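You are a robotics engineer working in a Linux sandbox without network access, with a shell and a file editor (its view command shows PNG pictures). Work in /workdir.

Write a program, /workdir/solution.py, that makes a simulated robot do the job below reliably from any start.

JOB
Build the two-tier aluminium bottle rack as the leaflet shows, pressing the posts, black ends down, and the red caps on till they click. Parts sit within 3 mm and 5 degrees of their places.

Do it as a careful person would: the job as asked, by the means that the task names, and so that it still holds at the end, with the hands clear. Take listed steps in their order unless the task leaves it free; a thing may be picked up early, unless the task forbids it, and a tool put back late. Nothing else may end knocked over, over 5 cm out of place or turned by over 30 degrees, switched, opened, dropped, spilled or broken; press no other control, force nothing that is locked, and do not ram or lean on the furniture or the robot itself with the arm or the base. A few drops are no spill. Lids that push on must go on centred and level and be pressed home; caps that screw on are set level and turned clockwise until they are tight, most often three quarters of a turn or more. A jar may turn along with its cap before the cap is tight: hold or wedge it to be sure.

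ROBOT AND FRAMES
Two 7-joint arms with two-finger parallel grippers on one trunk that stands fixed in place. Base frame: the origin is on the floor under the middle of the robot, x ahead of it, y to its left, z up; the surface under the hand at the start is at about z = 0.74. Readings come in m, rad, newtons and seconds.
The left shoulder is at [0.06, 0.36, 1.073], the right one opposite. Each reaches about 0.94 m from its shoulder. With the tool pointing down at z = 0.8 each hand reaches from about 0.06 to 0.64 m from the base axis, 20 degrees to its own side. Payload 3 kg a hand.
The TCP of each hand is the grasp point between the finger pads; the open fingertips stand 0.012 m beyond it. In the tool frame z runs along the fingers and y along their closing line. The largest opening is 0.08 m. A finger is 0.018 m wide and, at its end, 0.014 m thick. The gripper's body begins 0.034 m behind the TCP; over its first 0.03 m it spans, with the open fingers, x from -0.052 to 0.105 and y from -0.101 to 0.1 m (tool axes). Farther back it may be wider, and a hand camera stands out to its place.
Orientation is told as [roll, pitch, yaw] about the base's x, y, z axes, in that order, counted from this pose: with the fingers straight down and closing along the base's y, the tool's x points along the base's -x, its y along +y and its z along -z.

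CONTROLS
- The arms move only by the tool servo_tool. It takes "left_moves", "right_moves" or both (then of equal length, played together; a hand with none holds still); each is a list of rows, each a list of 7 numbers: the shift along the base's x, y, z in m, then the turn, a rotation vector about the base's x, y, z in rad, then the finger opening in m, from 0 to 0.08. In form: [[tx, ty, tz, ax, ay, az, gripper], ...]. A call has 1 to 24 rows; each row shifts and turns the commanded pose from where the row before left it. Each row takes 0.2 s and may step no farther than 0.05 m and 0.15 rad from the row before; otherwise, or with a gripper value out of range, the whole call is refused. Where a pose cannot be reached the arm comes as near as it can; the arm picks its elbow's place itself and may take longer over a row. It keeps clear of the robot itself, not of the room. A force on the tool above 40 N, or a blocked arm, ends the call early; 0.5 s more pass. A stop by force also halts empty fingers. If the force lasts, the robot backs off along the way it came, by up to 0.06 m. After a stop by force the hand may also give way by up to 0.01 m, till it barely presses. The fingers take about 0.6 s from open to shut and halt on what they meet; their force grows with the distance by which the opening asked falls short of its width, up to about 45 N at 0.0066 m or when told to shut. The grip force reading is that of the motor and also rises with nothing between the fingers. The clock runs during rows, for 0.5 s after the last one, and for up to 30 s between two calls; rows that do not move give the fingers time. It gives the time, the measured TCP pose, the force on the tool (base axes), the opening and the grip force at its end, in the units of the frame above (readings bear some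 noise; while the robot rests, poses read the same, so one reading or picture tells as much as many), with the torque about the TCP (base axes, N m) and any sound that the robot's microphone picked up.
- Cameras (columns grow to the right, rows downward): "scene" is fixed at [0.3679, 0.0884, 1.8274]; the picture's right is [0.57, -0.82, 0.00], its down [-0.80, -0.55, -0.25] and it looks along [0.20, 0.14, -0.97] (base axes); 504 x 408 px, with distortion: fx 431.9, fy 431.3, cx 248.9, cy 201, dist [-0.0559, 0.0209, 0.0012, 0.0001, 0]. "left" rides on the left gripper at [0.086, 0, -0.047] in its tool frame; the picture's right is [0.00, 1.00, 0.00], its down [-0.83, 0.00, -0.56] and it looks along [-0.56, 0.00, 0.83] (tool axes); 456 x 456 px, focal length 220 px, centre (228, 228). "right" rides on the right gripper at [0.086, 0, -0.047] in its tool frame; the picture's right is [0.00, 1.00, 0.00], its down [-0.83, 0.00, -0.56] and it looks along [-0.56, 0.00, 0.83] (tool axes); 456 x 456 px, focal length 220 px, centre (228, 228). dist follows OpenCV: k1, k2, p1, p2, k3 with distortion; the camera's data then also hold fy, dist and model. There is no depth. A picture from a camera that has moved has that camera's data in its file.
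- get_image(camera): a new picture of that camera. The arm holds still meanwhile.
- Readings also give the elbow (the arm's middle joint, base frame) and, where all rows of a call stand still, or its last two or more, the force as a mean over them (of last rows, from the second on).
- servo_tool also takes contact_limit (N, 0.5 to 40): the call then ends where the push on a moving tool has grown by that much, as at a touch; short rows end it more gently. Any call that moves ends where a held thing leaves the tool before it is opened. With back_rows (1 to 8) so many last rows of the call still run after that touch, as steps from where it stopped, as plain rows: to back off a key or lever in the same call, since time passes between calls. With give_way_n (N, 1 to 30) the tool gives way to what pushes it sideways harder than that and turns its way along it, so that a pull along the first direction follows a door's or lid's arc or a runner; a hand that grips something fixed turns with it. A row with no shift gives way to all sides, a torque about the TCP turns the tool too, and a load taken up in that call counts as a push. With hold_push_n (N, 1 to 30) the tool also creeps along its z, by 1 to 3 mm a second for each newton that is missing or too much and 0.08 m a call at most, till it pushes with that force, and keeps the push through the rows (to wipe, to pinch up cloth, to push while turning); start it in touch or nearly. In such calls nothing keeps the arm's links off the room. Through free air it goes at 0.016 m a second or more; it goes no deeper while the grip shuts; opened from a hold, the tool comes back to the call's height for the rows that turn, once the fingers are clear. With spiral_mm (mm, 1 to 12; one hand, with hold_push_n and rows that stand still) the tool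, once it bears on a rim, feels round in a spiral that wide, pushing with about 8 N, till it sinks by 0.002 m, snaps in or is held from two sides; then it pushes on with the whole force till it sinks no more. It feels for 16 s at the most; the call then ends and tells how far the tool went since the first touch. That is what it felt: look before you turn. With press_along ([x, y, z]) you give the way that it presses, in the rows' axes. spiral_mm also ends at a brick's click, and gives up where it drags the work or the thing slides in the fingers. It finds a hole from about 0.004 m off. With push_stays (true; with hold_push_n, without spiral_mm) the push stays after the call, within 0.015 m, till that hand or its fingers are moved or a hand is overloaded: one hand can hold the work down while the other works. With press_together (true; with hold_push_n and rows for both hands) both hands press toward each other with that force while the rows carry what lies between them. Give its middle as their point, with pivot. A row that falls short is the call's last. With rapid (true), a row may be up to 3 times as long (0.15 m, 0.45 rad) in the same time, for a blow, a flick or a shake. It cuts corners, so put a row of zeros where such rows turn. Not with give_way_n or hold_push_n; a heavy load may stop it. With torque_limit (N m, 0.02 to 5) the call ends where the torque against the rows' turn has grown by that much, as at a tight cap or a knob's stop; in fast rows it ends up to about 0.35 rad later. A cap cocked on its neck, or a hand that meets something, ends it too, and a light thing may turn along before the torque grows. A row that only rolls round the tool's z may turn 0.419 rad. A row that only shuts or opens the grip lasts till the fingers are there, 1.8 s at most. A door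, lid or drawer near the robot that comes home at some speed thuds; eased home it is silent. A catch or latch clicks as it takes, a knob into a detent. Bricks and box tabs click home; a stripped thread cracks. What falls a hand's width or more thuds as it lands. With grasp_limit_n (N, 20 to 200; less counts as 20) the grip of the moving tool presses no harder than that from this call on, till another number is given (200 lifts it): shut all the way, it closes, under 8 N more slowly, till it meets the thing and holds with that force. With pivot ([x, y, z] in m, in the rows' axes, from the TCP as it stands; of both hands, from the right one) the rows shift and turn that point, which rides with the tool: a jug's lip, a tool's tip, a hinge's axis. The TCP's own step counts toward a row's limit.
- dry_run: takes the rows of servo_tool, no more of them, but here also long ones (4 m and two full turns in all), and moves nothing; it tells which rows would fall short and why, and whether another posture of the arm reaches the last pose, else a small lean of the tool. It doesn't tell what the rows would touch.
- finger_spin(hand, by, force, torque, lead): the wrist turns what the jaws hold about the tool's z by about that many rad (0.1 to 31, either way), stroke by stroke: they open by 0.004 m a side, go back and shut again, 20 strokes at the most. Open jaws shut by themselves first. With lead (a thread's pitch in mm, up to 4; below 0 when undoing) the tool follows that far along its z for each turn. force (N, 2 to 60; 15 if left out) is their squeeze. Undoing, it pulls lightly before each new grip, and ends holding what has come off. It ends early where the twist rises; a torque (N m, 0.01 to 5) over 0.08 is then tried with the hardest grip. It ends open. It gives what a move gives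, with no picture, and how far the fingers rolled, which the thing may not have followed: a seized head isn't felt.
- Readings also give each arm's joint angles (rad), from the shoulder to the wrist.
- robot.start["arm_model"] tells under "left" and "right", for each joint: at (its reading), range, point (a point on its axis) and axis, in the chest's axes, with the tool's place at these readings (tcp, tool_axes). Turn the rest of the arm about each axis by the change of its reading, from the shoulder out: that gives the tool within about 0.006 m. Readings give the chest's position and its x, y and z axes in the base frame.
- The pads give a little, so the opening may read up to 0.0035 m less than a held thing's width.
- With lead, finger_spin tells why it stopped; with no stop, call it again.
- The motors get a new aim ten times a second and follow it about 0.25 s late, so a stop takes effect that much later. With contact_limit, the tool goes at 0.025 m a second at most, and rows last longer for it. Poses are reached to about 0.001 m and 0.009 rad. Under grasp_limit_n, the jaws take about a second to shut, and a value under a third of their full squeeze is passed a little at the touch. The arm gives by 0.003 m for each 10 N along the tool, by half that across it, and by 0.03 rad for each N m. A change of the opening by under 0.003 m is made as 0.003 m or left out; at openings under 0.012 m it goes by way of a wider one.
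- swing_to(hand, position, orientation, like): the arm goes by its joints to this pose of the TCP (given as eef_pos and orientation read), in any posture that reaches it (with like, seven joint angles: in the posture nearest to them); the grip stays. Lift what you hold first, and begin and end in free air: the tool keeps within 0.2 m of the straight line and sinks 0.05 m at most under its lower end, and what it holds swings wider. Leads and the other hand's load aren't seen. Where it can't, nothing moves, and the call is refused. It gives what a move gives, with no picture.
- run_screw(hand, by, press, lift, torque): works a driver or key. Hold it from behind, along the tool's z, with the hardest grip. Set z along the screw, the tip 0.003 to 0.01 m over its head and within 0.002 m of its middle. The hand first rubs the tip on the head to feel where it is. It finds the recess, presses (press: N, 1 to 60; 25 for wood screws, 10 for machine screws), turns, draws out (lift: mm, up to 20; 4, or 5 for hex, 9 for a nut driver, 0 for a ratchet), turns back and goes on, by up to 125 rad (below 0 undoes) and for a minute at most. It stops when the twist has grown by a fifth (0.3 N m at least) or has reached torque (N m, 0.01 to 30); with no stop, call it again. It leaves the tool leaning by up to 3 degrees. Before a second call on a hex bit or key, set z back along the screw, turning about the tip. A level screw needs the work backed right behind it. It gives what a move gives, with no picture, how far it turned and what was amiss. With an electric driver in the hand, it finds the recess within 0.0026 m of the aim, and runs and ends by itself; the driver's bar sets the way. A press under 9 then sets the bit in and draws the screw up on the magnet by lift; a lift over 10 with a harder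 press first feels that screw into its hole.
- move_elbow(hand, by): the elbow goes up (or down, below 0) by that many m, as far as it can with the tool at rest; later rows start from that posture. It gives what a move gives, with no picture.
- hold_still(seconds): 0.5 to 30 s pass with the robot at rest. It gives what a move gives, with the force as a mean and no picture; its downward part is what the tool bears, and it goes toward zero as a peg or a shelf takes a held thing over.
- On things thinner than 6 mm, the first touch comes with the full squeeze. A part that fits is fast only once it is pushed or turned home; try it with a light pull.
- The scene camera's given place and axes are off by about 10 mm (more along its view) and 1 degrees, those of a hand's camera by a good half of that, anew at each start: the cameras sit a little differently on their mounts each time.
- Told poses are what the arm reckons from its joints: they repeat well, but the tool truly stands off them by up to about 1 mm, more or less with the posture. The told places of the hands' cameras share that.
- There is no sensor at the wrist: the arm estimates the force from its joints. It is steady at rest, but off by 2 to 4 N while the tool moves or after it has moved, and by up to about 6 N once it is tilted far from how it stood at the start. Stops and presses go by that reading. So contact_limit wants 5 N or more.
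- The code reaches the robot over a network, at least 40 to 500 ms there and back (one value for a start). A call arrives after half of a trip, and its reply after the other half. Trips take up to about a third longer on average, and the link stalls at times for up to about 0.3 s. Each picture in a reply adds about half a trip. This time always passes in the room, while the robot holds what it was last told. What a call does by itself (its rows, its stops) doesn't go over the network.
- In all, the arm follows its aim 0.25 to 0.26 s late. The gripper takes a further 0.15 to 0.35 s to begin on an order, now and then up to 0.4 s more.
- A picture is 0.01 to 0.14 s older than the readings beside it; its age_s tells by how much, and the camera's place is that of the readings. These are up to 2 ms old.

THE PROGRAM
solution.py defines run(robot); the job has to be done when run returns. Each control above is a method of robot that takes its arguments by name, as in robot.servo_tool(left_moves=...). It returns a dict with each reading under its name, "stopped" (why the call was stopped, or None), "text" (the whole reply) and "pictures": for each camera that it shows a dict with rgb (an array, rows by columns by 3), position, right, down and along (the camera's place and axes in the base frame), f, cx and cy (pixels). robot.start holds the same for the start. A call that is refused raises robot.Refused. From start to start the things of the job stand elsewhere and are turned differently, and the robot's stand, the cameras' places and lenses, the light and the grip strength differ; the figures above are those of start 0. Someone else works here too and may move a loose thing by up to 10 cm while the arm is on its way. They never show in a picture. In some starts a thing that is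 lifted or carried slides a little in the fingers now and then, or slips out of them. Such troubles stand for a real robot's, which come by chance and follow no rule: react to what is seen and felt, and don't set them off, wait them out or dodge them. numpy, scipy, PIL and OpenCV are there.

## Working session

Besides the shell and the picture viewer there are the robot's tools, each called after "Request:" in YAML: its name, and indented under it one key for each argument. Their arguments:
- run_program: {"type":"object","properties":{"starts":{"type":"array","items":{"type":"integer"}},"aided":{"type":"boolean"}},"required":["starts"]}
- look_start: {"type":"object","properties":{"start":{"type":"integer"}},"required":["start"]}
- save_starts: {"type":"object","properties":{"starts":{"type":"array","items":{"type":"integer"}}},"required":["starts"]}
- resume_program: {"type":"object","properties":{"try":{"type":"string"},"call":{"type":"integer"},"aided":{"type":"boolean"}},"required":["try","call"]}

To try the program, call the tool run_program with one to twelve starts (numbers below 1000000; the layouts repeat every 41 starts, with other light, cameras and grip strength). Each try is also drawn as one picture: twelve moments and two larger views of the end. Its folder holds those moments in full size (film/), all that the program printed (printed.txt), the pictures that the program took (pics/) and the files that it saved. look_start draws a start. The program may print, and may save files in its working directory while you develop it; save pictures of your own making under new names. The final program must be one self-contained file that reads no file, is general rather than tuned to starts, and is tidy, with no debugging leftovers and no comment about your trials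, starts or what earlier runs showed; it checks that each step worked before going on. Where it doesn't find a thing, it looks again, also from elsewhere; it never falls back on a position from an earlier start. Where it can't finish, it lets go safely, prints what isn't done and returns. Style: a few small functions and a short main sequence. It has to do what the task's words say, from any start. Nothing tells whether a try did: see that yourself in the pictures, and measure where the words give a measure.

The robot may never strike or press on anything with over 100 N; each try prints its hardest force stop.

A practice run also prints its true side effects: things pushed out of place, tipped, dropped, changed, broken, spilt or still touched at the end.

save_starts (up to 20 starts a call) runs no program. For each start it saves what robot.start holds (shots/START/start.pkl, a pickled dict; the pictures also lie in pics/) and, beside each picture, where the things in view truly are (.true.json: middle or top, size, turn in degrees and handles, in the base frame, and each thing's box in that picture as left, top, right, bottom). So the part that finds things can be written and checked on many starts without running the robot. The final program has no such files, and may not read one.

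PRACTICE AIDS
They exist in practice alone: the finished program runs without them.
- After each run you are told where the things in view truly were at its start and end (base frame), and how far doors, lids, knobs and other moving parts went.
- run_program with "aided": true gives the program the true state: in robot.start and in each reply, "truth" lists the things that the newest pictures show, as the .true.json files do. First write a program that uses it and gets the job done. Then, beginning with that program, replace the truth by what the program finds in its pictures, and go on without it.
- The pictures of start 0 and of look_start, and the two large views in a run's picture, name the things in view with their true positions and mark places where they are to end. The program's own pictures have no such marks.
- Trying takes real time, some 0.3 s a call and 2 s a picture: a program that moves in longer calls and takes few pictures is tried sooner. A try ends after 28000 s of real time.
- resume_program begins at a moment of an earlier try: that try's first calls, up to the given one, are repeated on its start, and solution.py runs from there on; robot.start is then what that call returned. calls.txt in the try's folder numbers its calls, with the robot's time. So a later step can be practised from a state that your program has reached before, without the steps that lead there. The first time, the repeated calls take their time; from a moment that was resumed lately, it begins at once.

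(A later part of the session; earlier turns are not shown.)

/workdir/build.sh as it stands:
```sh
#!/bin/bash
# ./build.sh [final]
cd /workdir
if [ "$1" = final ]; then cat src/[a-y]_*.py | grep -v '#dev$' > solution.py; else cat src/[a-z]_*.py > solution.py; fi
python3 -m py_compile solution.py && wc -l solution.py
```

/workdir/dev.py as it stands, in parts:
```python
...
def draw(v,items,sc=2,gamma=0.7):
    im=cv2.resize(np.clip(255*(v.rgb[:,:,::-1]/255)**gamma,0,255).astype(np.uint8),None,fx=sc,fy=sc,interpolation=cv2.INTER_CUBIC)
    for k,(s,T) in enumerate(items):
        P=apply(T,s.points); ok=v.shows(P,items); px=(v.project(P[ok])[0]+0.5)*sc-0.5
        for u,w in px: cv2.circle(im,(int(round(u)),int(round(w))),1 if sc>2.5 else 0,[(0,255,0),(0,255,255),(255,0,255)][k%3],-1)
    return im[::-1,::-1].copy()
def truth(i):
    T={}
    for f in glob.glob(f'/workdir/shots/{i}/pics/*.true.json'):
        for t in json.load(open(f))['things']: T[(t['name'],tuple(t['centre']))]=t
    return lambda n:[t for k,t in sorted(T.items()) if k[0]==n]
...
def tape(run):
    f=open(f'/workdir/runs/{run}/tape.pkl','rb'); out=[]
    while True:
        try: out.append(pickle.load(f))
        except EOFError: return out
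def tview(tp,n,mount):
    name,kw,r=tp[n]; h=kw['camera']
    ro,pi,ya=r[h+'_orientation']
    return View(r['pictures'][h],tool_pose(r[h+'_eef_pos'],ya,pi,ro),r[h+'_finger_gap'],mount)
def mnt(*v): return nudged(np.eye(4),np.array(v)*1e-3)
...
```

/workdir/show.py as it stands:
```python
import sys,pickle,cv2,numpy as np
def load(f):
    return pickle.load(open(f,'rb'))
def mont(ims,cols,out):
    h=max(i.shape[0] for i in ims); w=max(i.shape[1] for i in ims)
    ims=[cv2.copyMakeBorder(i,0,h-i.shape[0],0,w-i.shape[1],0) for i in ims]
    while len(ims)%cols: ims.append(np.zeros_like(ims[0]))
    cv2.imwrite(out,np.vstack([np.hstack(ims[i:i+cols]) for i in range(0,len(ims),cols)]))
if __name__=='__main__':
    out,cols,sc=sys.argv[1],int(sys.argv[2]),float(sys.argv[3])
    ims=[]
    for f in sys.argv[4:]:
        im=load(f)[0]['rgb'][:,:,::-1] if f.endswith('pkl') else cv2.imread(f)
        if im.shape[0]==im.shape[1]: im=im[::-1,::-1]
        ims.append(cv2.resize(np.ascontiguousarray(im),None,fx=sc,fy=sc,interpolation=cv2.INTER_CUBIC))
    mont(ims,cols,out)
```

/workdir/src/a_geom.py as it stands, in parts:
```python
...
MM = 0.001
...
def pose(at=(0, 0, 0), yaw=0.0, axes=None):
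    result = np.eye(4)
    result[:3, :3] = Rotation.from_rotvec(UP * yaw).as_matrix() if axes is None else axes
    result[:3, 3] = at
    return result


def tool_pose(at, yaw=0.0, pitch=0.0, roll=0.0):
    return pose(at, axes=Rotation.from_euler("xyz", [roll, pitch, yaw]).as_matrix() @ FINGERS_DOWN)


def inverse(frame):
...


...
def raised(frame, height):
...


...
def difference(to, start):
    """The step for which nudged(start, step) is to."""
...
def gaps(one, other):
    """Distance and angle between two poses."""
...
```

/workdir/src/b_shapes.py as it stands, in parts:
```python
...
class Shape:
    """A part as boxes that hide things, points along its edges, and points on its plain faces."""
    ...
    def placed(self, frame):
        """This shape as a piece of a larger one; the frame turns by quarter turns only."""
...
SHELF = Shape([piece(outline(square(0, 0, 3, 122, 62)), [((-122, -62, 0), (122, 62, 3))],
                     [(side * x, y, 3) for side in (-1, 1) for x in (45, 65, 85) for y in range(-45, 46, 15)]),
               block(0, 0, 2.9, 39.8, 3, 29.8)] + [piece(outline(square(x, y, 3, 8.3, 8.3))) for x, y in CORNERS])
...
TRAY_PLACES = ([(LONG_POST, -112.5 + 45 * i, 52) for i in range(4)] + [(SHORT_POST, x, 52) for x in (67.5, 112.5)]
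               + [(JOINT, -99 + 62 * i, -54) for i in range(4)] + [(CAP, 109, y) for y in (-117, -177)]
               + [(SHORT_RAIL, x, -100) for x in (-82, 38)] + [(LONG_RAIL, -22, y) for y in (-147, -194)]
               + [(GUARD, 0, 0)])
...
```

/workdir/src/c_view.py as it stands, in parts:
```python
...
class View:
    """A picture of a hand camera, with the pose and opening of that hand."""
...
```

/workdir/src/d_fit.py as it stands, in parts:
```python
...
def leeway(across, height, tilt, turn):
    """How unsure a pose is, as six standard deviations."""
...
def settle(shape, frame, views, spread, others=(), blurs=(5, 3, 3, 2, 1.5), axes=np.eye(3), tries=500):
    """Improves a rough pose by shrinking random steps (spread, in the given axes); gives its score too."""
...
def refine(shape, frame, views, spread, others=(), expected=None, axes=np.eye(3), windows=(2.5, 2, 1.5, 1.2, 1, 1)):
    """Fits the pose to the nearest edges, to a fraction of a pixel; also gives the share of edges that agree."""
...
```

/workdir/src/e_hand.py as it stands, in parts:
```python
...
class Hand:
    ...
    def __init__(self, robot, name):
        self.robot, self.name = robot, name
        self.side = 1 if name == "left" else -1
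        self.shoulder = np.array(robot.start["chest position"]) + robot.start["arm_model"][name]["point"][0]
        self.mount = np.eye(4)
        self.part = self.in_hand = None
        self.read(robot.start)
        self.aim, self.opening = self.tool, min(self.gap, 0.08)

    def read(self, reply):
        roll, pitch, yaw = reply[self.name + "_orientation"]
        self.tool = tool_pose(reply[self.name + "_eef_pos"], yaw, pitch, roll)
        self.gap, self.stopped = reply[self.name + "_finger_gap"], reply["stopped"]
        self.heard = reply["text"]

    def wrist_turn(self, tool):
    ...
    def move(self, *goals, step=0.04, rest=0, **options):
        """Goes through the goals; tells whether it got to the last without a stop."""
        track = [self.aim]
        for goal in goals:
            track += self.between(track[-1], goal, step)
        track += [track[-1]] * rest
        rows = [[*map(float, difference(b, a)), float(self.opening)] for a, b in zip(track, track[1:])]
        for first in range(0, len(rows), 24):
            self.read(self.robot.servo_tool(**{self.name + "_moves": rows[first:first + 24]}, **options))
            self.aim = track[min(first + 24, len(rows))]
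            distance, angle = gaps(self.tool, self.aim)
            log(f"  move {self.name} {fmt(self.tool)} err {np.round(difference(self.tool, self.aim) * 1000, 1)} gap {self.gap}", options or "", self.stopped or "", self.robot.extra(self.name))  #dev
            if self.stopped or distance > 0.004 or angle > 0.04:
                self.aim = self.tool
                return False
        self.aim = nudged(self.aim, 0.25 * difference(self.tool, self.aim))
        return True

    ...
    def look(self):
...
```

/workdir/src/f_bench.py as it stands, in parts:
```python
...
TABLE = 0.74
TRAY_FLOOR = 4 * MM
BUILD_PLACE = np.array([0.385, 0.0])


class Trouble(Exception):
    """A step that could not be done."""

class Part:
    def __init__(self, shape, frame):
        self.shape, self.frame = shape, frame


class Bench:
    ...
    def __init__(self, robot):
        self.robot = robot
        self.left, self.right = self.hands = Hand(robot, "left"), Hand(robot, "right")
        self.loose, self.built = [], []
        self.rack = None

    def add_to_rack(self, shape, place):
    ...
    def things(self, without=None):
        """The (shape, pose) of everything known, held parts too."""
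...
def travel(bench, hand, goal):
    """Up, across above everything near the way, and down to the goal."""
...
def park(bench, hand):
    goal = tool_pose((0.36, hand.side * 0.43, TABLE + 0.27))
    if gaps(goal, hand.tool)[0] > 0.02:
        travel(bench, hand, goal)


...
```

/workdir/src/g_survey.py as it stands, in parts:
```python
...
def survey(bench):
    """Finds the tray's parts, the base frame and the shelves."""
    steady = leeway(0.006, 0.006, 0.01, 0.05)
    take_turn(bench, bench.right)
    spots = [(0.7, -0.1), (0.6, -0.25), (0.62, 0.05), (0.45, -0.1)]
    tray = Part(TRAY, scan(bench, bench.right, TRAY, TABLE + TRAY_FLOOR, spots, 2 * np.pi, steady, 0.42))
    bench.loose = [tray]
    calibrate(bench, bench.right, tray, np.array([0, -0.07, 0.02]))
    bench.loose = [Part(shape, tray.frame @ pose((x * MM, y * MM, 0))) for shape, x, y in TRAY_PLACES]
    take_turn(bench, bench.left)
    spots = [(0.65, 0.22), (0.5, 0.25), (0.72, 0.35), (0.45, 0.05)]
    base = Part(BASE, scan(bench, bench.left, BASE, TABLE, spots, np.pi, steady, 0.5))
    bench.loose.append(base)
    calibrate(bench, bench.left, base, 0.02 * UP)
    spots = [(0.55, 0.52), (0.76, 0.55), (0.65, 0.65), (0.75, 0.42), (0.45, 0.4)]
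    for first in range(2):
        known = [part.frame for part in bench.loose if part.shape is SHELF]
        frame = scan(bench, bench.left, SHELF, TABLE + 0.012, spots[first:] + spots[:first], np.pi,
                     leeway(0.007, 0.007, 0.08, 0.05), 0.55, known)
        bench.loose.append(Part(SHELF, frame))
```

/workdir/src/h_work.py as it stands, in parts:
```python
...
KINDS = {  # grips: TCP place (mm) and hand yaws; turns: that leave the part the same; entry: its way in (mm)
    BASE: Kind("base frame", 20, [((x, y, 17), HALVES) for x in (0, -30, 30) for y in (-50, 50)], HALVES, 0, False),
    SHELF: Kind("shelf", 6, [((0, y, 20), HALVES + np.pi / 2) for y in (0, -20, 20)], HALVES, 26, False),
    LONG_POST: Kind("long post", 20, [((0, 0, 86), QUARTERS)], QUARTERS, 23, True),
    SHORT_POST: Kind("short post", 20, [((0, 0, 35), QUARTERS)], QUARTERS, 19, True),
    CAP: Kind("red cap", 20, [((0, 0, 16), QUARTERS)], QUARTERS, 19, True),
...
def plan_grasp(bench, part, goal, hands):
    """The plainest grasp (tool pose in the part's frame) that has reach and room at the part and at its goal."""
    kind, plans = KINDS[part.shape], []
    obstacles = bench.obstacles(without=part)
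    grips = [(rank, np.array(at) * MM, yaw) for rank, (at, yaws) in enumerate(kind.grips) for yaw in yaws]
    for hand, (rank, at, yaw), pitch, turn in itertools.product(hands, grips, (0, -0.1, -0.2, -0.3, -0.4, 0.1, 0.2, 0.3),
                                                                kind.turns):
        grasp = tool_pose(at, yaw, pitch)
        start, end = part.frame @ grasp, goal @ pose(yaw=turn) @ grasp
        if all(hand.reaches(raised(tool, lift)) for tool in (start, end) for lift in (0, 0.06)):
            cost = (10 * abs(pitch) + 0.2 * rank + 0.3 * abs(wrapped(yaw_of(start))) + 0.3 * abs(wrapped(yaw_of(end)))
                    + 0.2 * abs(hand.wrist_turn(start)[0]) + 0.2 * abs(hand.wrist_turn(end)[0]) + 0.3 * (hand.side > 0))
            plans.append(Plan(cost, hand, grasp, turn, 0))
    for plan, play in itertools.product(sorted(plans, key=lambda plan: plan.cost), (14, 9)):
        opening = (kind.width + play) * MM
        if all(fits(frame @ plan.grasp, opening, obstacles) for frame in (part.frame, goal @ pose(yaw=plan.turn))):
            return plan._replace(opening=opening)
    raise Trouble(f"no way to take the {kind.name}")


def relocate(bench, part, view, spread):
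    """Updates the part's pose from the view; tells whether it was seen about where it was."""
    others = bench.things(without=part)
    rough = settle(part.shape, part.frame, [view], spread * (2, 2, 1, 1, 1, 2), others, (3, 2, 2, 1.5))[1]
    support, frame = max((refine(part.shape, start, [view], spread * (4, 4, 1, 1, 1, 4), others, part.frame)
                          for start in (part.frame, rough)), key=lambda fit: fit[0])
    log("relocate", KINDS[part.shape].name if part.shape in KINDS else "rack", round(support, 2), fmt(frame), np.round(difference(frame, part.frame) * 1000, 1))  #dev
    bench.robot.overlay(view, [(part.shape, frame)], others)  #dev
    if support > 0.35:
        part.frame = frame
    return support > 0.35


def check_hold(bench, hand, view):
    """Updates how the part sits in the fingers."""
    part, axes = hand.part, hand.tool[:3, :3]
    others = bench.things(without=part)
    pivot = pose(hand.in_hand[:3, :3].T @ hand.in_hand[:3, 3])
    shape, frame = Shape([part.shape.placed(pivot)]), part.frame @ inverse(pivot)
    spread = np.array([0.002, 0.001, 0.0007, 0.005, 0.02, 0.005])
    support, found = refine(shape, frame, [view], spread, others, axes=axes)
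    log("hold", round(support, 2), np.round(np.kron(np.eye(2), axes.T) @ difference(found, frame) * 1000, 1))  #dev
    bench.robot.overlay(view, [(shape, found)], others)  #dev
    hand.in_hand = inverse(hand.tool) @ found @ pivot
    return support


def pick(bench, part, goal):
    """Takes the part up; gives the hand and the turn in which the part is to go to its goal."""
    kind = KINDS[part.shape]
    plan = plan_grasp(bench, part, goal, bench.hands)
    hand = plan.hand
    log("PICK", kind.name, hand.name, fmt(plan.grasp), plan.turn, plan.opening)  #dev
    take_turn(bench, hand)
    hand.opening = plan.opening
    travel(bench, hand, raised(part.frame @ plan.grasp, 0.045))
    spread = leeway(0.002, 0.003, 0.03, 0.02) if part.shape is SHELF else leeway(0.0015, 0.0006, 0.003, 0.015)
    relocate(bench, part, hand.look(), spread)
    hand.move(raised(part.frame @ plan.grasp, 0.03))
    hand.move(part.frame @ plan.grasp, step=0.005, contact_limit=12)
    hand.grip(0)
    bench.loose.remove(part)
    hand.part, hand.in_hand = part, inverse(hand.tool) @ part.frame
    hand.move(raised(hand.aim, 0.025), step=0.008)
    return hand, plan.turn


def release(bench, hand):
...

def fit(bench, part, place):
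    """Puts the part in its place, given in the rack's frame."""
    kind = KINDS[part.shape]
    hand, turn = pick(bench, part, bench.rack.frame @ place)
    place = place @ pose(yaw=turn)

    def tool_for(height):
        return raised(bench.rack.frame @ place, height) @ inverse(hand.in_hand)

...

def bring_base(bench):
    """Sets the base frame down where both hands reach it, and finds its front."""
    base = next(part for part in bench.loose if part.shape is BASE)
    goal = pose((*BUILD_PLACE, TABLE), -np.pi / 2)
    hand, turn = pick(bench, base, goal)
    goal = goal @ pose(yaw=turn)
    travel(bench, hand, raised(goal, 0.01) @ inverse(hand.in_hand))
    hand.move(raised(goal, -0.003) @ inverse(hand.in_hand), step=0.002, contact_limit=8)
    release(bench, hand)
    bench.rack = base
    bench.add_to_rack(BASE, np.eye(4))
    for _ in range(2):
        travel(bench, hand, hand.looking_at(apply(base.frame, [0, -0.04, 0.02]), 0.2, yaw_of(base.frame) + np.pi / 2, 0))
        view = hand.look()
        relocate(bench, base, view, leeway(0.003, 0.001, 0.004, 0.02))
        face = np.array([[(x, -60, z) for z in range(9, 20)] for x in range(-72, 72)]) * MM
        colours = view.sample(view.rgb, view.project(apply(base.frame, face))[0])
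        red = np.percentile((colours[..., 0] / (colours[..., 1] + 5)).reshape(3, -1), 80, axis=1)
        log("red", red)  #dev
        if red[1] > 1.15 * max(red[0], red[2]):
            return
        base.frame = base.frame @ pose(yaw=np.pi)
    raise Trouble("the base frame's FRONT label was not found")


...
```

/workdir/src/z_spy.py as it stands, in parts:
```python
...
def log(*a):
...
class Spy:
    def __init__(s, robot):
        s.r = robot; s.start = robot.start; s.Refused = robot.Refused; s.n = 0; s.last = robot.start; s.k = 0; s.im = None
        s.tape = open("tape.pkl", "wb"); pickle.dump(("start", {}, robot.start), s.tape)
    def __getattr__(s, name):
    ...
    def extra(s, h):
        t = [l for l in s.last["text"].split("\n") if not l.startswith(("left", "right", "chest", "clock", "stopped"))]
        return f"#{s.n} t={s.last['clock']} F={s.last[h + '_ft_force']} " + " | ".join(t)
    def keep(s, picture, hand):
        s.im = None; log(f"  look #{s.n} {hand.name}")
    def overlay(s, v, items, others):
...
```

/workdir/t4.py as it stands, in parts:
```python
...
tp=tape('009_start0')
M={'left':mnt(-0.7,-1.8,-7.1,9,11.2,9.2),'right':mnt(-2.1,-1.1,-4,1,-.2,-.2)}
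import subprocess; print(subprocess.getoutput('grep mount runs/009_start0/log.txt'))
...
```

View /workdir/v/m.png

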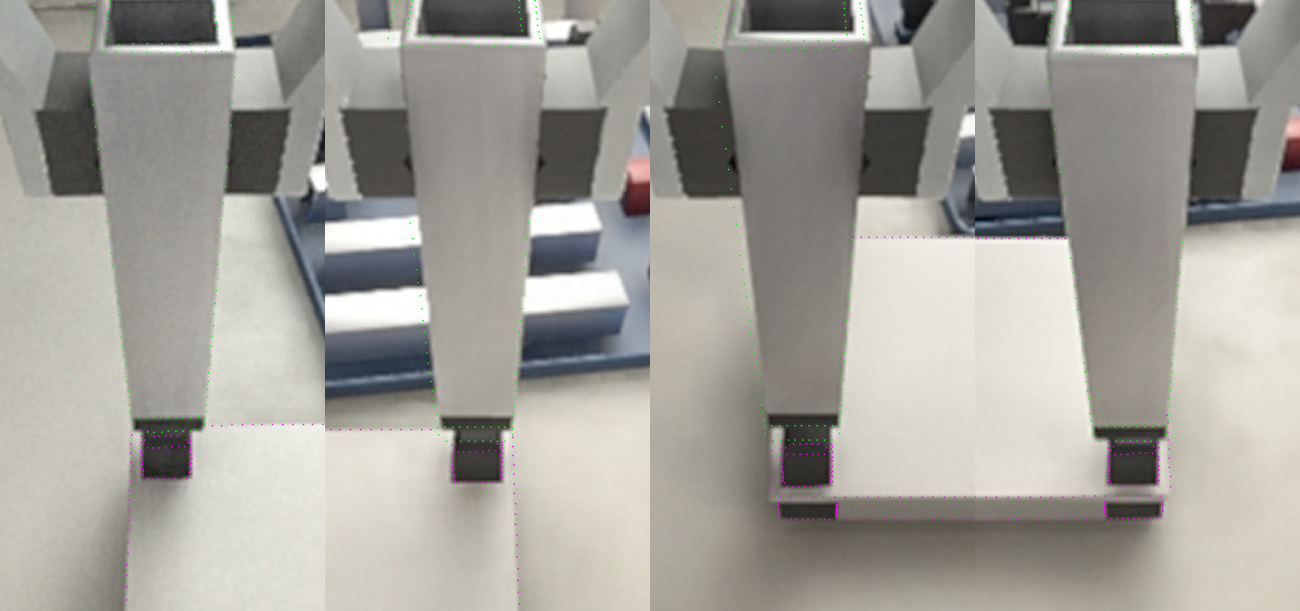

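```bash
cd /workdir && python3 - <<'E'
s=open('dev.py').read()
s=s.replace("""    ro,pi,ya=r[h+'_orientation']
    return View(r['pictures'][h],""","""    pic=r['pictures'][h]
    while h+'_orientation' not in r: n-=1; r=tp[n][2]
    ro,pi,ya=r[h+'_orientation']
    return View(pic,""")
open('dev.py','w').write(s)
s=open('src/z_spy.py').read()
s=s.replace('''        t = [l for l in s.last["text"].split("\\n") if not l.startswith(("left", "right", "chest", "clock", "stopped"))]''','''        t = [l for l in s.last["text"].split("\\n") if not l.startswith(("left", "right", "chest", "clock", "stops so far"))]
        t = ["TOUCH" if "changed by as much" in l else l[:230] for l in t]''')
open('src/z_spy.py','w').write(s)
s=open('src/e_hand.py').read()
s=s.replace('''options or "", self.stopped or "", self''','''options or "", self''')
open('src/e_hand.py','w').write(s)
E
sed -i '/^print(tp\[86/d; s/mnt(-0.7,-1.8,-7.1,9,11.2,9.2)/mnt(-0.8,-1.6,-7.4,9.2,11.4,8.6)/; s/mnt(-2.1,-1.1,-4,1,-.2,-.2)/mnt(-2,-1.2,-4,.9,-.5,.5)/' t4.py; python3 t4.py
```

```text
mount [-2.  -1.2 -4.   0.9 -0.5  0.5] [705.1 -69.2 744.2] yaw -82.8 tilt 0.0 
mount [-0.8 -1.6 -7.4  9.2 11.4  8.6] [676.6 232.8 740.2] yaw 161.5 tilt 0.1 
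84 0.935919269620021 0.8622654445713913 [-1.41 -0.16  1.04  2.32 14.84 -2.49] foot [436.05 109.67 799.27]
102 0.8761809039755087 0.8738295435651662 [-4.51 -0.74  1.2  -8.39  5.87 -4.59] foot [ 439.57 -109.89  800.42]
120 0.9281568435871028 0.9038885433007184 [-4.25 -1.42 -0.06 -5.5  -0.22  0.94] foot [339.58 109.84 800.09]
138 0.9419465753542219 0.8924346292190588 [-0.88 -0.74  0.11 -0.31  7.46  4.01] foot [ 336.81 -109.76  800.3 ]
```

View /workdir/v/m.png

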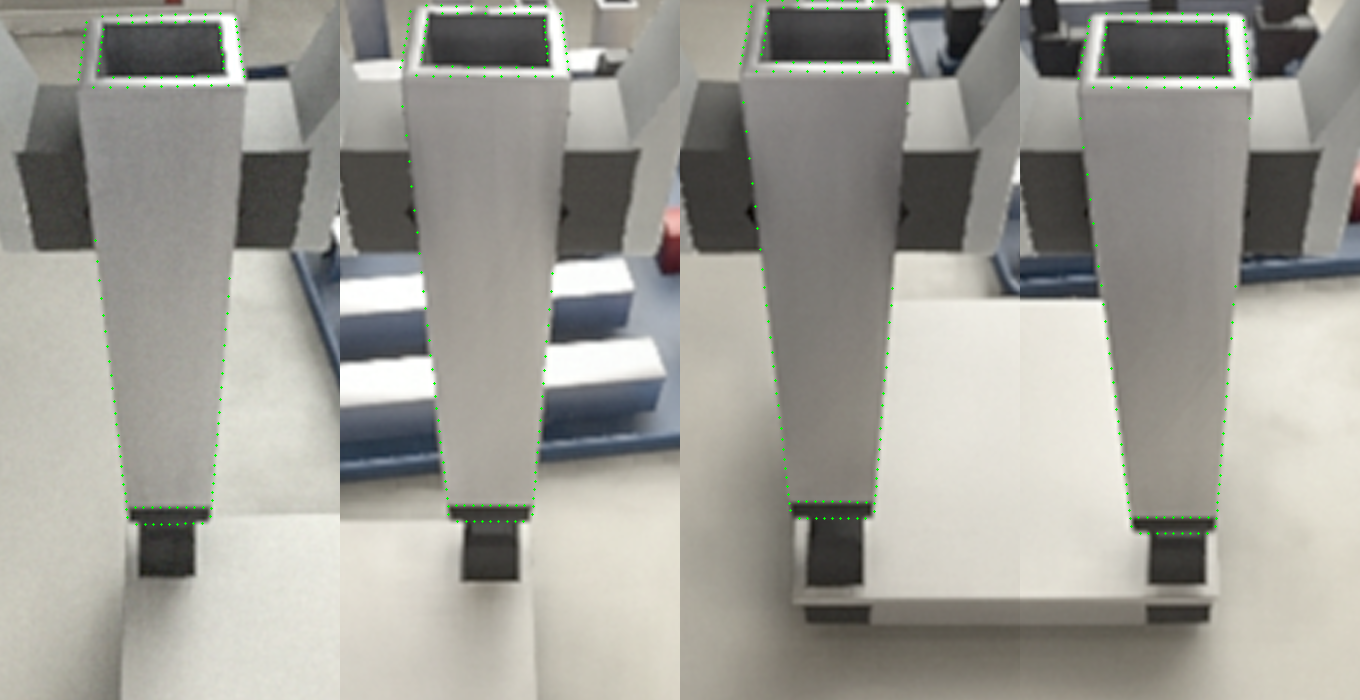

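```bash
cd /workdir && cat > t4.py <<'E'
from dev import *
tp=tape('009_start0')
M={'left':mnt(-0.8,-1.6,-7.4,9.2,11.4,8.6),'right':mnt(-2,-1.2,-4,.9,-.5,.5)}
tray=pose((0.7051,-0.0692,0.7442),np.radians(-82.8))
gone=[]; ims=[]
for n,k in ((76,0),(94,1),(112,2),(130,3),(149,6),(166,7),(182,8),(198,9)):
    v=tview(tp,n,M[tp[n][1]['camera']])
    sh=Shape([s.placed(pose((x*MM,y*MM,0))) for i,(s,x,y) in enumerate(TRAY_PLACES) if i not in gone])
    gone.append(k)
    s,x,y=TRAY_PLACES[k]; P=tray@pose((x*MM,y*MM,0))
    sp=leeway(.004,.004,.02,.02)
    s1,f=settle(sh,tray,[v],sp/2,blurs=(3,3,2,1.5)); s2,f=refine(sh,f,[v],sp)
    R=np.kron(np.eye(2),v.tool[:3,:3].T)
    s3,g=settle(s,P,[v],leeway(.003,.002,.002,.02),[(sh,f)],blurs=(3,3,2,1.5)); s3,g=refine(s,g,[v],leeway(.004,.004,.002,.04),[(sh,f)])
    print(n,round(s2,2),'tray at part (tool axes)',R@difference(f@pose((x*MM,y*MM,0)),P)*1000,'part',round(s3,2),R@difference(g,P)*1000)
    if n in (94,149): ims.append(draw(v,[(sh,f)],2)[100:700,100:800])
mont(ims,2,'v/m.png')
E
python3 t4.py
```

```text
76 0.65 tray at part (tool axes) [ 0.66 -0.39  0.05 -0.84  0.57  3.5 ] part 0.94 [-1.67 -0.01  2.08 -0.39 -0.17 13.59]
94 0.64 tray at part (tool axes) [-0.02  0.33  0.38 -1.63  0.82  1.54] part 0.78 [  0.86   0.39  -0.22  -1.69   0.6  -10.61]
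112 0.65 tray at part (tool axes) [ 0.22  0.29  0.31 -1.88  2.6   0.02] part 0.85 [ 1.42  0.08 -0.89  0.07 -0.05 -0.05]
130 0.68 tray at part (tool axes) [0.11 0.52 0.11 0.57 3.28 0.63] part 0.9 [ -2.06   0.71   1.87  -1.8   -0.5  -13.18]
149 0.74 tray at part (tool axes) [-0.02  0.18 -0.02  1.27  0.15  1.19] part 0.78 [-1.97 -0.09  1.95  1.    0.    6.79]
166 0.68 tray at part (tool axes) [0.07 0.21 0.13 0.85 0.19 0.35] part 0.52 [ 0.36  0.11 -0.49  1.39 -2.03  1.51]
182 0.76 tray at part (tool axes) [ 0.04  0.19 -0.2   1.01  2.44  0.42] part 0.83 [-0.85  0.33  0.45  0.3  -0.43 -9.71]
198 0.75 tray at part (tool axes) [-0.09  0.15 -0.01  1.66 -0.28  1.44] part 0.79 [ -1.36   0.29   1.22  -0.02  -0.4  -10.91]
```

View /workdir/v/m.png

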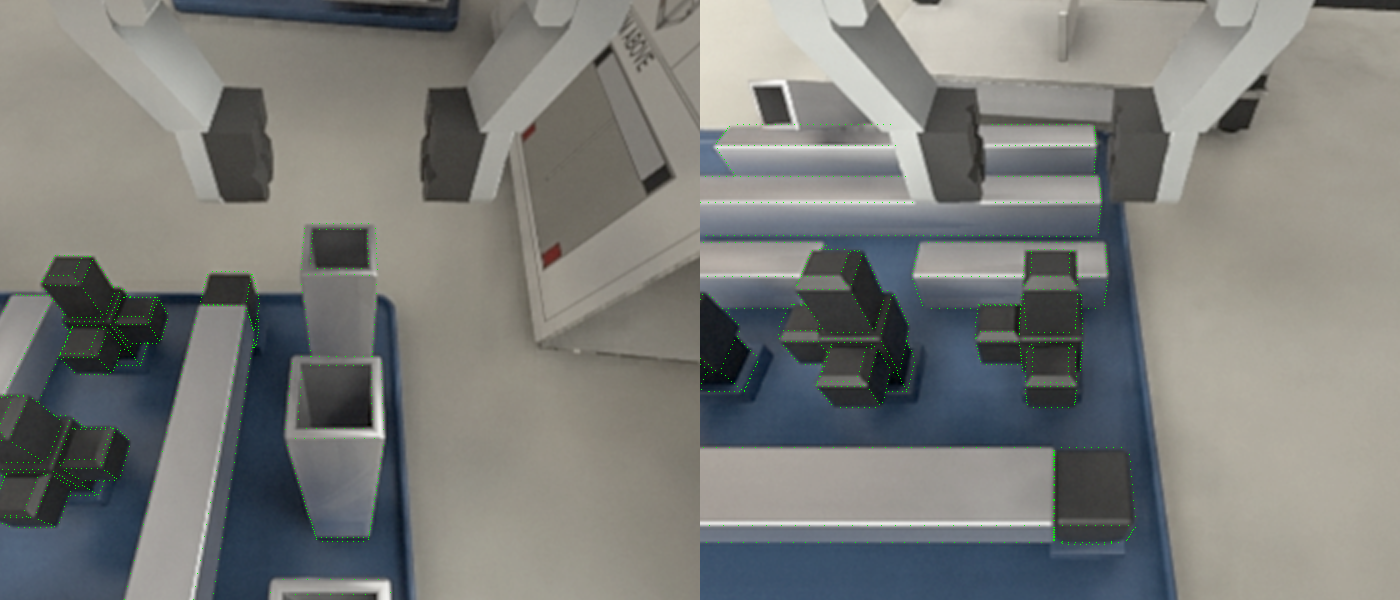

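```bash
cd /workdir && cat > t5.py <<'E'
from dev import *
W=420; ims=[]
lay={}
for i in range(40):
    t=truth(i); g=t('back guard rail'); b=t('rack base frame'); sh=t('rack shelf')
    if i==0: print(g)
    lay[i]=(g,b,sh)
    f=lambda x:(round(x['centre'][0],3),round(x['centre'][1],3),round(x.get('yaw_deg',x.get('turn',0))))
    print(i,[f(x) for x in g],[f(x) for x in b],[f(x) for x in sh])
E
python3 t5.py
```

```text
[{'name': 'back guard rail', 'centre': [0.704, -0.069, 0.763], 'size': [0.24, 0.02, 0.038], 'yaw': -83.0, 'tilt': 0, 'foot_top_z': [0.744, 0.782], 'box': [0, 221, 100, 251]}]
0 [(0.704, -0.069, 0)] [(0.676, 0.233, 0)] [(0.491, 0.553, 0), (0.729, 0.573, 0)]
1 [(0.765, -0.116, 0)] [(0.691, 0.21, 0)] [(0.56, 0.477, 0), (0.792, 0.492, 0)]
2 [(0.756, -0.072, 0)] [(0.711, 0.254, 0)] [(0.631, 0.545, 0), (0.797, 0.567, 0)]
3 [(0.714, -0.027, 0)] [(0.651, 0.284, 0)] [(0.555, 0.602, 0), (0.731, 0.631, 0)]
4 [(0.762, -0.068, 0)] [(0.685, 0.273, 0)] [(0.61, 0.557, 0), (0.779, 0.545, 0)]
5 [(0.762, -0.009, 0)] [(0.663, 0.277, 0)] [(0.598, 0.629, 0), (0.79, 0.65, 0)]
6 [(0.704, -0.068, 0)] [(0.564, 0.212, 0)] [(0.532, 0.562, 0), (0.737, 0.567, 0)]
7 [(0.727, -0.015, 0)] [(0.643, 0.235, 0)] [(0.506, 0.489, 0), (0.752, 0.532, 0)]
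8 [(0.766, -0.024, 0)] [(0.691, 0.294, 0)] [(0.556, 0.611, 0), (0.828, 0.637, 0)]
9 [(0.727, -0.165, 0)] [(0.601, 0.137, 0)] [(0.529, 0.465, 0), (0.73, 0.487, 0)]
10 [(0.708, -0.02, 0)] [(0.573, 0.283, 0)] [(0.493, 0.632, 0), (0.787, 0.624, 0)]
11 [(0.71, -0.144, 0)] [(0.653, 0.176, 0)] [(0.515, 0.494, 0), (0.796, 0.463, 0)]
12 [(0.752, -0.021, 0)] [(0.688, 0.317, 0)] [(0.553, 0.637, 0), (0.785, 0.601, 0)]
13 [(0.712, -0.015, 0)] [(0.661, 0.286, 0)] [(0.509, 0.646, 0), (0.728, 0.613, 0)]
14 [(0.71, -0.121, 0)] [(0.553, 0.143, 0)] [(0.504, 0.436, 0), (0.729, 0.487, 0)]
15 [(0.76, -0.017, 0)] [(0.61, 0.269, 0)] [(0.56, 0.636, 0), (0.783, 0.6, 0)]
16 [(0.713, -0.075, 0)] [(0.561, 0.196, 0)] [(0.495, 0.458, 0), (0.731, 0.537, 0)]
17 [(0.721, -0.123, 0)] [(0.637, 0.22, 0)] [(0.499, 0.489, 0), (0.73, 0.539, 0)]
18 [(0.691, -0.067, 0)] [(0.568, 0.265, 0)] [(0.512, 0.602, 0), (0.733, 0.577, 0)]
19 [(0.717, -0.055, 0)] [(0.615, 0.243, 0)] [(0.565, 0.594, 0), (0.736, 0.539, 0)]
20 [(0.764, -0.115, 0)] [(0.699, 0.139, 0)] [(0.548, 0.444, 0), (0.796, 0.413, 0)]
21 [(0.706, -0.173, 0)] [(0.632, 0.194, 0)] [(0.519, 0.461, 0), (0.729, 0.445, 0)]
22 [(0.713, -0.015, 0)] [(0.596, 0.315, 0)] [(0.55, 0.656, 0), (0.737, 0.627, 0)]
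23 [(0.722, -0.11, 0)] [(0.554, 0.187, 0)] [(0.503, 0.563, 0), (0.729, 0.551, 0)]
24 [(0.703, -0.063, 0)] [(0.676, 0.233, 0)] [(0.484, 0.547, 0), (0.806, 0.542, 0)]
25 [(0.766, -0.068, 0)] [(0.7, 0.201, 0)] [(0.627, 0.539, 0), (0.779, 0.557, 0)]
26 [(0.77, -0.159, 0)] [(0.68, 0.167, 0)] [(0.537, 0.435, 0), (0.858, 0.523, 0)]
27 [(0.713, -0.169, 0)] [(0.582, 0.127, 0)] [(0.491, 0.392, 0), (0.747, 0.4, 0)]
28 [(0.727, -0.108, 0)] [(0.643, 0.175, 0)] [(0.498, 0.507, 0), (0.745, 0.522, 0)]
29 [(0.762, 0.037, 0)] [(0.635, 0.328, 0)] [(0.549, 0.612, 0), (0.78, 0.683, 0)]
30 [(0.777, -0.115, 0)] [(0.661, 0.229, 0)] [(0.557, 0.421, 0), (0.802, 0.464, 0)]
31 [(0.761, -0.057, 0)] [(0.633, 0.301, 0)] [(0.561, 0.614, 0), (0.856, 0.634, 0)]
32 [(0.727, -0.015, 0)] [(0.662, 0.281, 0)] [(0.524, 0.563, 0), (0.731, 0.642, 0)]
33 [(0.717, -0.126, 0)] [(0.678, 0.18, 0)] [(0.519, 0.505, 0), (0.742, 0.561, 0)]
34 [(0.727, -0.065, 0)] [(0.634, 0.248, 0)] [(0.531, 0.542, 0), (0.736, 0.571, 0)]
35 [(0.766, -0.167, 0)] [(0.652, 0.129, 0)] [(0.569, 0.459, 0), (0.854, 0.507, 0)]
36 [(0.71, -0.119, 0)] [(0.635, 0.214, 0)] [(0.486, 0.506, 0), (0.78, 0.571, 0)]
37 [(0.716, -0.077, 0)] [(0.663, 0.217, 0)] [(0.503, 0.522, 0), (0.828, 0.574, 0)]
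38 [(0.768, -0.013, 0)] [(0.71, 0.305, 0)] [(0.614, 0.646, 0), (0.781, 0.638, 0)]
39 [(0.705, -0.126, 0)] [(0.572, 0.177, 0)] [(0.53, 0.483, 0), (0.738, 0.53, 0)]
```

```bash
cd /workdir && python3 - <<'E'
s=open('src/f_bench.py').read()
s=s.replace("BUILD_PLACE = np.array([0.385, 0.0])\n","")
s=s.replace("goal = tool_pose((0.36, hand.side * 0.43, TABLE + 0.27))","goal = tool_pose((0.28, hand.side * 0.62, TABLE + 0.27))")
s=s.replace('''class Part:''','''class Lost(Trouble):
    """A part is not where it was, or has left the fingers."""


class Part:''')
s=s.replace("        self.rack = None\n","        self.rack = self.tray = None\n")
open('src/f_bench.py','w').write(s)

s=open('src/g_survey.py').read()
s=s.replace("    bench.loose = [Part(shape, tray.frame","    bench.tray = tray.frame\n    bench.loose = [Part(shape, tray.frame")
open('src/g_survey.py','w').write(s)

s=open('src/e_hand.py').read()
s=s.replace('''        self.heard = reply["text"]
''','''        self.sounds += reply.get("heard") or ""
''').replace("        self.part = self.in_hand = None\n","        self.part = self.in_hand = None\n        self.sounds = \"\"\n")
open('src/e_hand.py','w').write(s)

s=open('src/h_work.py').read()
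s=s.replace("0.3 * (hand.side > 0))","1.5 * (hand.side > 0))")
a=s.index("def check_hold"); b=s.index("def pick(")
s=s[:a]+'''def check_hold(bench, hand, view):
    """Updates how the part sits in the fingers."""
    if hand.gap < (KINDS[hand.part.shape].width - 3) * MM:
        raise Lost("dropped")
    part, axes = hand.part, hand.tool[:3, :3]
    others = bench.things(without=part)
    pivot = pose(hand.in_hand[:3, :3].T @ hand.in_hand[:3, 3])
    shape, frame = Shape([part.shape.placed(pivot)]), part.frame @ inverse(pivot)
    fits = []
    for slide, swing in ((0.002, 0.015), (0.003, 0.05), (0.006, 0.15)):
        spread = np.array([slide, 0.001, slide / 2, 0.008, swing, 0.008])
        rough = settle(shape, frame, [view], spread, others, axes=axes)[1]
        support, found = refine(shape, rough, [view], spread * (1, 1, 0.5, 1, 1, 1), others, frame, axes)
        fits.append((support - 0.04 * len(fits), found))
        log("hold", round(support, 2), np.round(np.kron(np.eye(2), axes.T) @ difference(found, frame) * 1000, 1))  #dev
    support, found = max(fits, key=lambda fit: fit[0])
    bench.robot.overlay(view, [(shape, found)], others)  #dev
    bench.robot.note("hold", view=view, kind=KINDS[part.shape].name, frame=found @ pivot, others=others)  #dev
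    hand.in_hand = inverse(hand.tool) @ found @ pivot
    return support


'''+s[b:]
s=s.replace('''    relocate(bench, part, hand.look(), spread)
    hand.move(raised(part.frame @ plan.grasp, 0.03))''','''    if not relocate(bench, part, hand.look(), spread):
        raise Lost("moved")
    hand.move(raised(part.frame @ plan.grasp, 0.03))''')
s=s.replace('''    bench.robot.overlay(view, [(part.shape, frame)], others)  #dev
''','''    bench.robot.overlay(view, [(part.shape, frame)], others)  #dev
    bench.robot.note("relocate", view=view, kind=KINDS[part.shape].name if part.shape in KINDS else "rack", frame=frame, others=others)  #dev
''')
a=s.index("def fit(bench"); b=s.index("def bring_base")
s=s[:a]+'''def push(hand, seat, force):
    """Straight down towards the seated pose till the force is met; gives the way that is left."""
    hand.move(raised(seat, -(3 + 0.4 * force) * MM), step=0.002 if force < 10 else 0.001, contact_limit=force)
    log("LEFT TO GO", np.round(difference(hand.tool, seat) * 1000, 1))  #dev
    return difference(hand.tool, seat)[2]


def fit(bench, part, place):
    """Puts the part in its place, given in the rack's frame."""
    kind = KINDS[part.shape]
    hand, turn = pick(bench, part, bench.rack.frame @ place)
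    place = place @ pose(yaw=turn)

    def tool_for(height):
        return raised(bench.rack.frame @ place, height) @ inverse(hand.in_hand)

    def sight(tool, rack=True):
        travel(bench, hand, tool) if gaps(tool, hand.tool)[0] > 0.05 else hand.move(tool)
        view = hand.look()
        check_hold(bench, hand, view)
        if rack and not relocate(bench, bench.rack, view, spread):
            raise Lost("rack")

    spread = leeway(0.0015, 0.001, 0.002, 0.01)
    sight(tool_for(0.14) @ pose((-0.07, 0, 0)) if part.shape is SHELF else tool_for((kind.entry + 40) * MM))
    hand.sounds = ""
    for attempt in range(4):
        sight(tool_for((kind.entry + 8) * MM), part.shape is not SHELF)
        hand.move(tool_for((kind.entry + 3) * MM), rest=1)
        left = push(hand, tool_for(0), 8)
        if left > 1.5 * MM:
            left = push(hand, tool_for(0), 14)
        if left > kind.entry * MM / 2 and attempt:
            hand.move(hand.aim, rest=2, hold_push_n=12, spiral_mm=3 + attempt, press_along=[0, 0, -1])
            hand.aim = hand.tool
            left = difference(hand.tool, tool_for(0))[2]
        if kind.clicks and left < 6 * MM and "snap" not in hand.sounds:
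            left = push(hand, tool_for(0), 30)
        if "snap" in hand.sounds if kind.clicks else left < 2.5 * MM:
            break
        hand.move(raised(hand.aim, kind.entry * MM + 0.008 - left), step=0.005)
    else:
        raise Trouble("not seated")
    bench.robot.note("seated", tool=hand.tool, goal=bench.rack.frame @ place, in_hand=hand.in_hand, kind=kind.name)  #dev
    release(bench, hand)
    part.frame = bench.rack.frame @ place
    view = hand.look()
    bench.loose.append(part)
    relocate(bench, bench.rack, view, spread)
    relocate(bench, part, view, leeway(0.001, 0.001, 0.02, 0.02))
    bench.loose.remove(part)
    log("PLACED", kind.name, np.round(difference(part.frame, bench.rack.frame @ place) * 1000, 1))  #dev
    bench.add_to_rack(part.shape, place)


def build_place(bench):
    """Before the tray and to its left, which leaves room to take the rails, and within the right arm's reach."""
    shoulder, (x, y) = bench.right.shoulder, bench.tray[:2, 3]
    y = min(y + 0.2, shoulder[1] + 0.545)
    x = min(x - 0.32, shoulder[0] - 0.05 + np.sqrt(0.755 ** 2 - (y + 0.11 - shoulder[1]) ** 2))
    return pose((x, y, TABLE), -np.pi / 2)


'''+s[b:]
s=s.replace("    goal = pose((*BUILD_PLACE, TABLE), -np.pi / 2)\n","    goal = build_place(bench)\n")
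open('src/h_work.py','w').write(s)

s=open('src/z_spy.py').read()
s=s.replace('''    def keep(s''','''    def note(s, what, view=None, others=(), **kw):
        if view is not None:
            kw.update(camera=view.camera, others=[(KINDS[sh].name if sh in KINDS else "rack", T) for sh, T in others])
        pickle.dump((what, s.n, kw), s.notes); s.notes.flush()
    def keep(s''').replace('''        s.tape = open''','''        s.notes = open("notes.pkl", "wb")
        s.tape = open''')
open('src/z_spy.py','w').write(s)
E
cat > lg.sh <<'E'
#!/bin/bash
# brief log: ./lg.sh run [from-pattern]
sed -n "/${2:-^PICK}/,\$p" /workdir/runs/$1/log.txt | grep -v '^  look' | awk '!/^  move/ || /\{|stopped|heard|short/' | sed 's/contact_limit/cl/; s/ gap / g/; s/  */ /g; s/\[ /[/g; s/^ move //' | cut -c1-${3:-230}
E
chmod +x lg.sh; ./build.sh
```

```text
879 solution.py
```

Request:
run_program:
  starts: [0]

```text
start 0: the program crashed; ended at 795 s after 404 calls; force stops 0; side effects: none; picture: runs/010_start0/film.png
truly, at the start (base frame, m): rack base frame middle [0.676, 0.233, 0.765], turned -18.0 degrees; rack shelf middle [0.491, 0.553, 0.767], turned -76.0 degrees; rack shelf middle [0.729, 0.573, 0.773], turned -92.0 degrees; corner joint middle [0.646, 0.017, 0.775], turned -83.0 degrees; corner joint middle [0.654, -0.045, 0.775], turned -83.0 degrees; corner joint middle [0.662, -0.106, 0.775], turned -83.0 degrees; corner joint middle [0.67, -0.168, 0.775], turned -83.0 degrees; long rail middle [0.556, -0.065, 0.754], turned -83.0 degrees; short rail middle [0.595, 0.0, 0.754], turned -83.0 degrees; long rail middle [0.509, -0.071, 0.754], turned -83.0 degrees; short rail middle [0.61, -0.119, 0.754], turned -83.0 degrees; back guard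 rail middle [0.704, -0.069, 0.763], turned -83.0 degrees; long post middle [0.742, 0.05, 0.794], turned -83.0 degrees; long post middle [0.747, 0.005, 0.794], turned -83.0 degrees; long post middle [0.753, -0.04, 0.794], turned -83.0 degrees; long post middle [0.759, -0.084, 0.794], turned -83.0 degrees
truly, at the end (base frame, m): rack base frame middle [0.383, 0.131, 0.765], turned -92.0 degrees; rack shelf middle [0.382, 0.132, 0.779], turned -92.0 degrees; rack shelf middle [0.383, 0.132, 0.903], turned -92.0 degrees; corner joint middle [0.422, 0.027, 0.879], turned 88.0 degrees; corner joint middle [0.43, 0.233, 0.879], turned 178.0 degrees; corner joint middle [0.337, 0.03, 0.879], turned -2.0 degrees; corner joint middle [0.344, 0.236, 0.879], turned -91.0 degrees; long rail middle [0.333, 0.133, 0.878], turned -92.0 degrees; back guard rail middle [0.717, -0.061, 0.764], turned -83.0 degrees; long post middle [0.337, 0.243, 0.818], turned 178.0 degrees; long post middle [0.329, 0.023, 0.818], turned -92.0 degrees; short post middle [0.429, 0.02, 0.915], turned 178.0 degrees; red end cap middle [0.337, 0.243, 0.903], turned -91.0 degrees; short post middle [0.437, 0.24, 0.915], turned -92.0 degrees; red end cap middle [0.329, 0.023, 0.903], turned -92.0 degrees; blue tube tray middle [0.642, -0.07, 0.746], turned -83.0 degrees
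Traceback (most recent call last):
  File "solution.py", line 839, in run
    fit(bench, part, place)
    ~~~^^^^^^^^^^^^^^^^^^^^
  File "solution.py", line 739, in fit
    hand, turn = pick(bench, part, bench.rack.frame @ place)
                 ~~~~^^^^^^^^^^^^^^^^^^^^^^^^^^^^^^^^^^^^^^^
  File "solution.py", line 712, in pick
    raise Lost("moved")
<run_path>.Lost: moved
```

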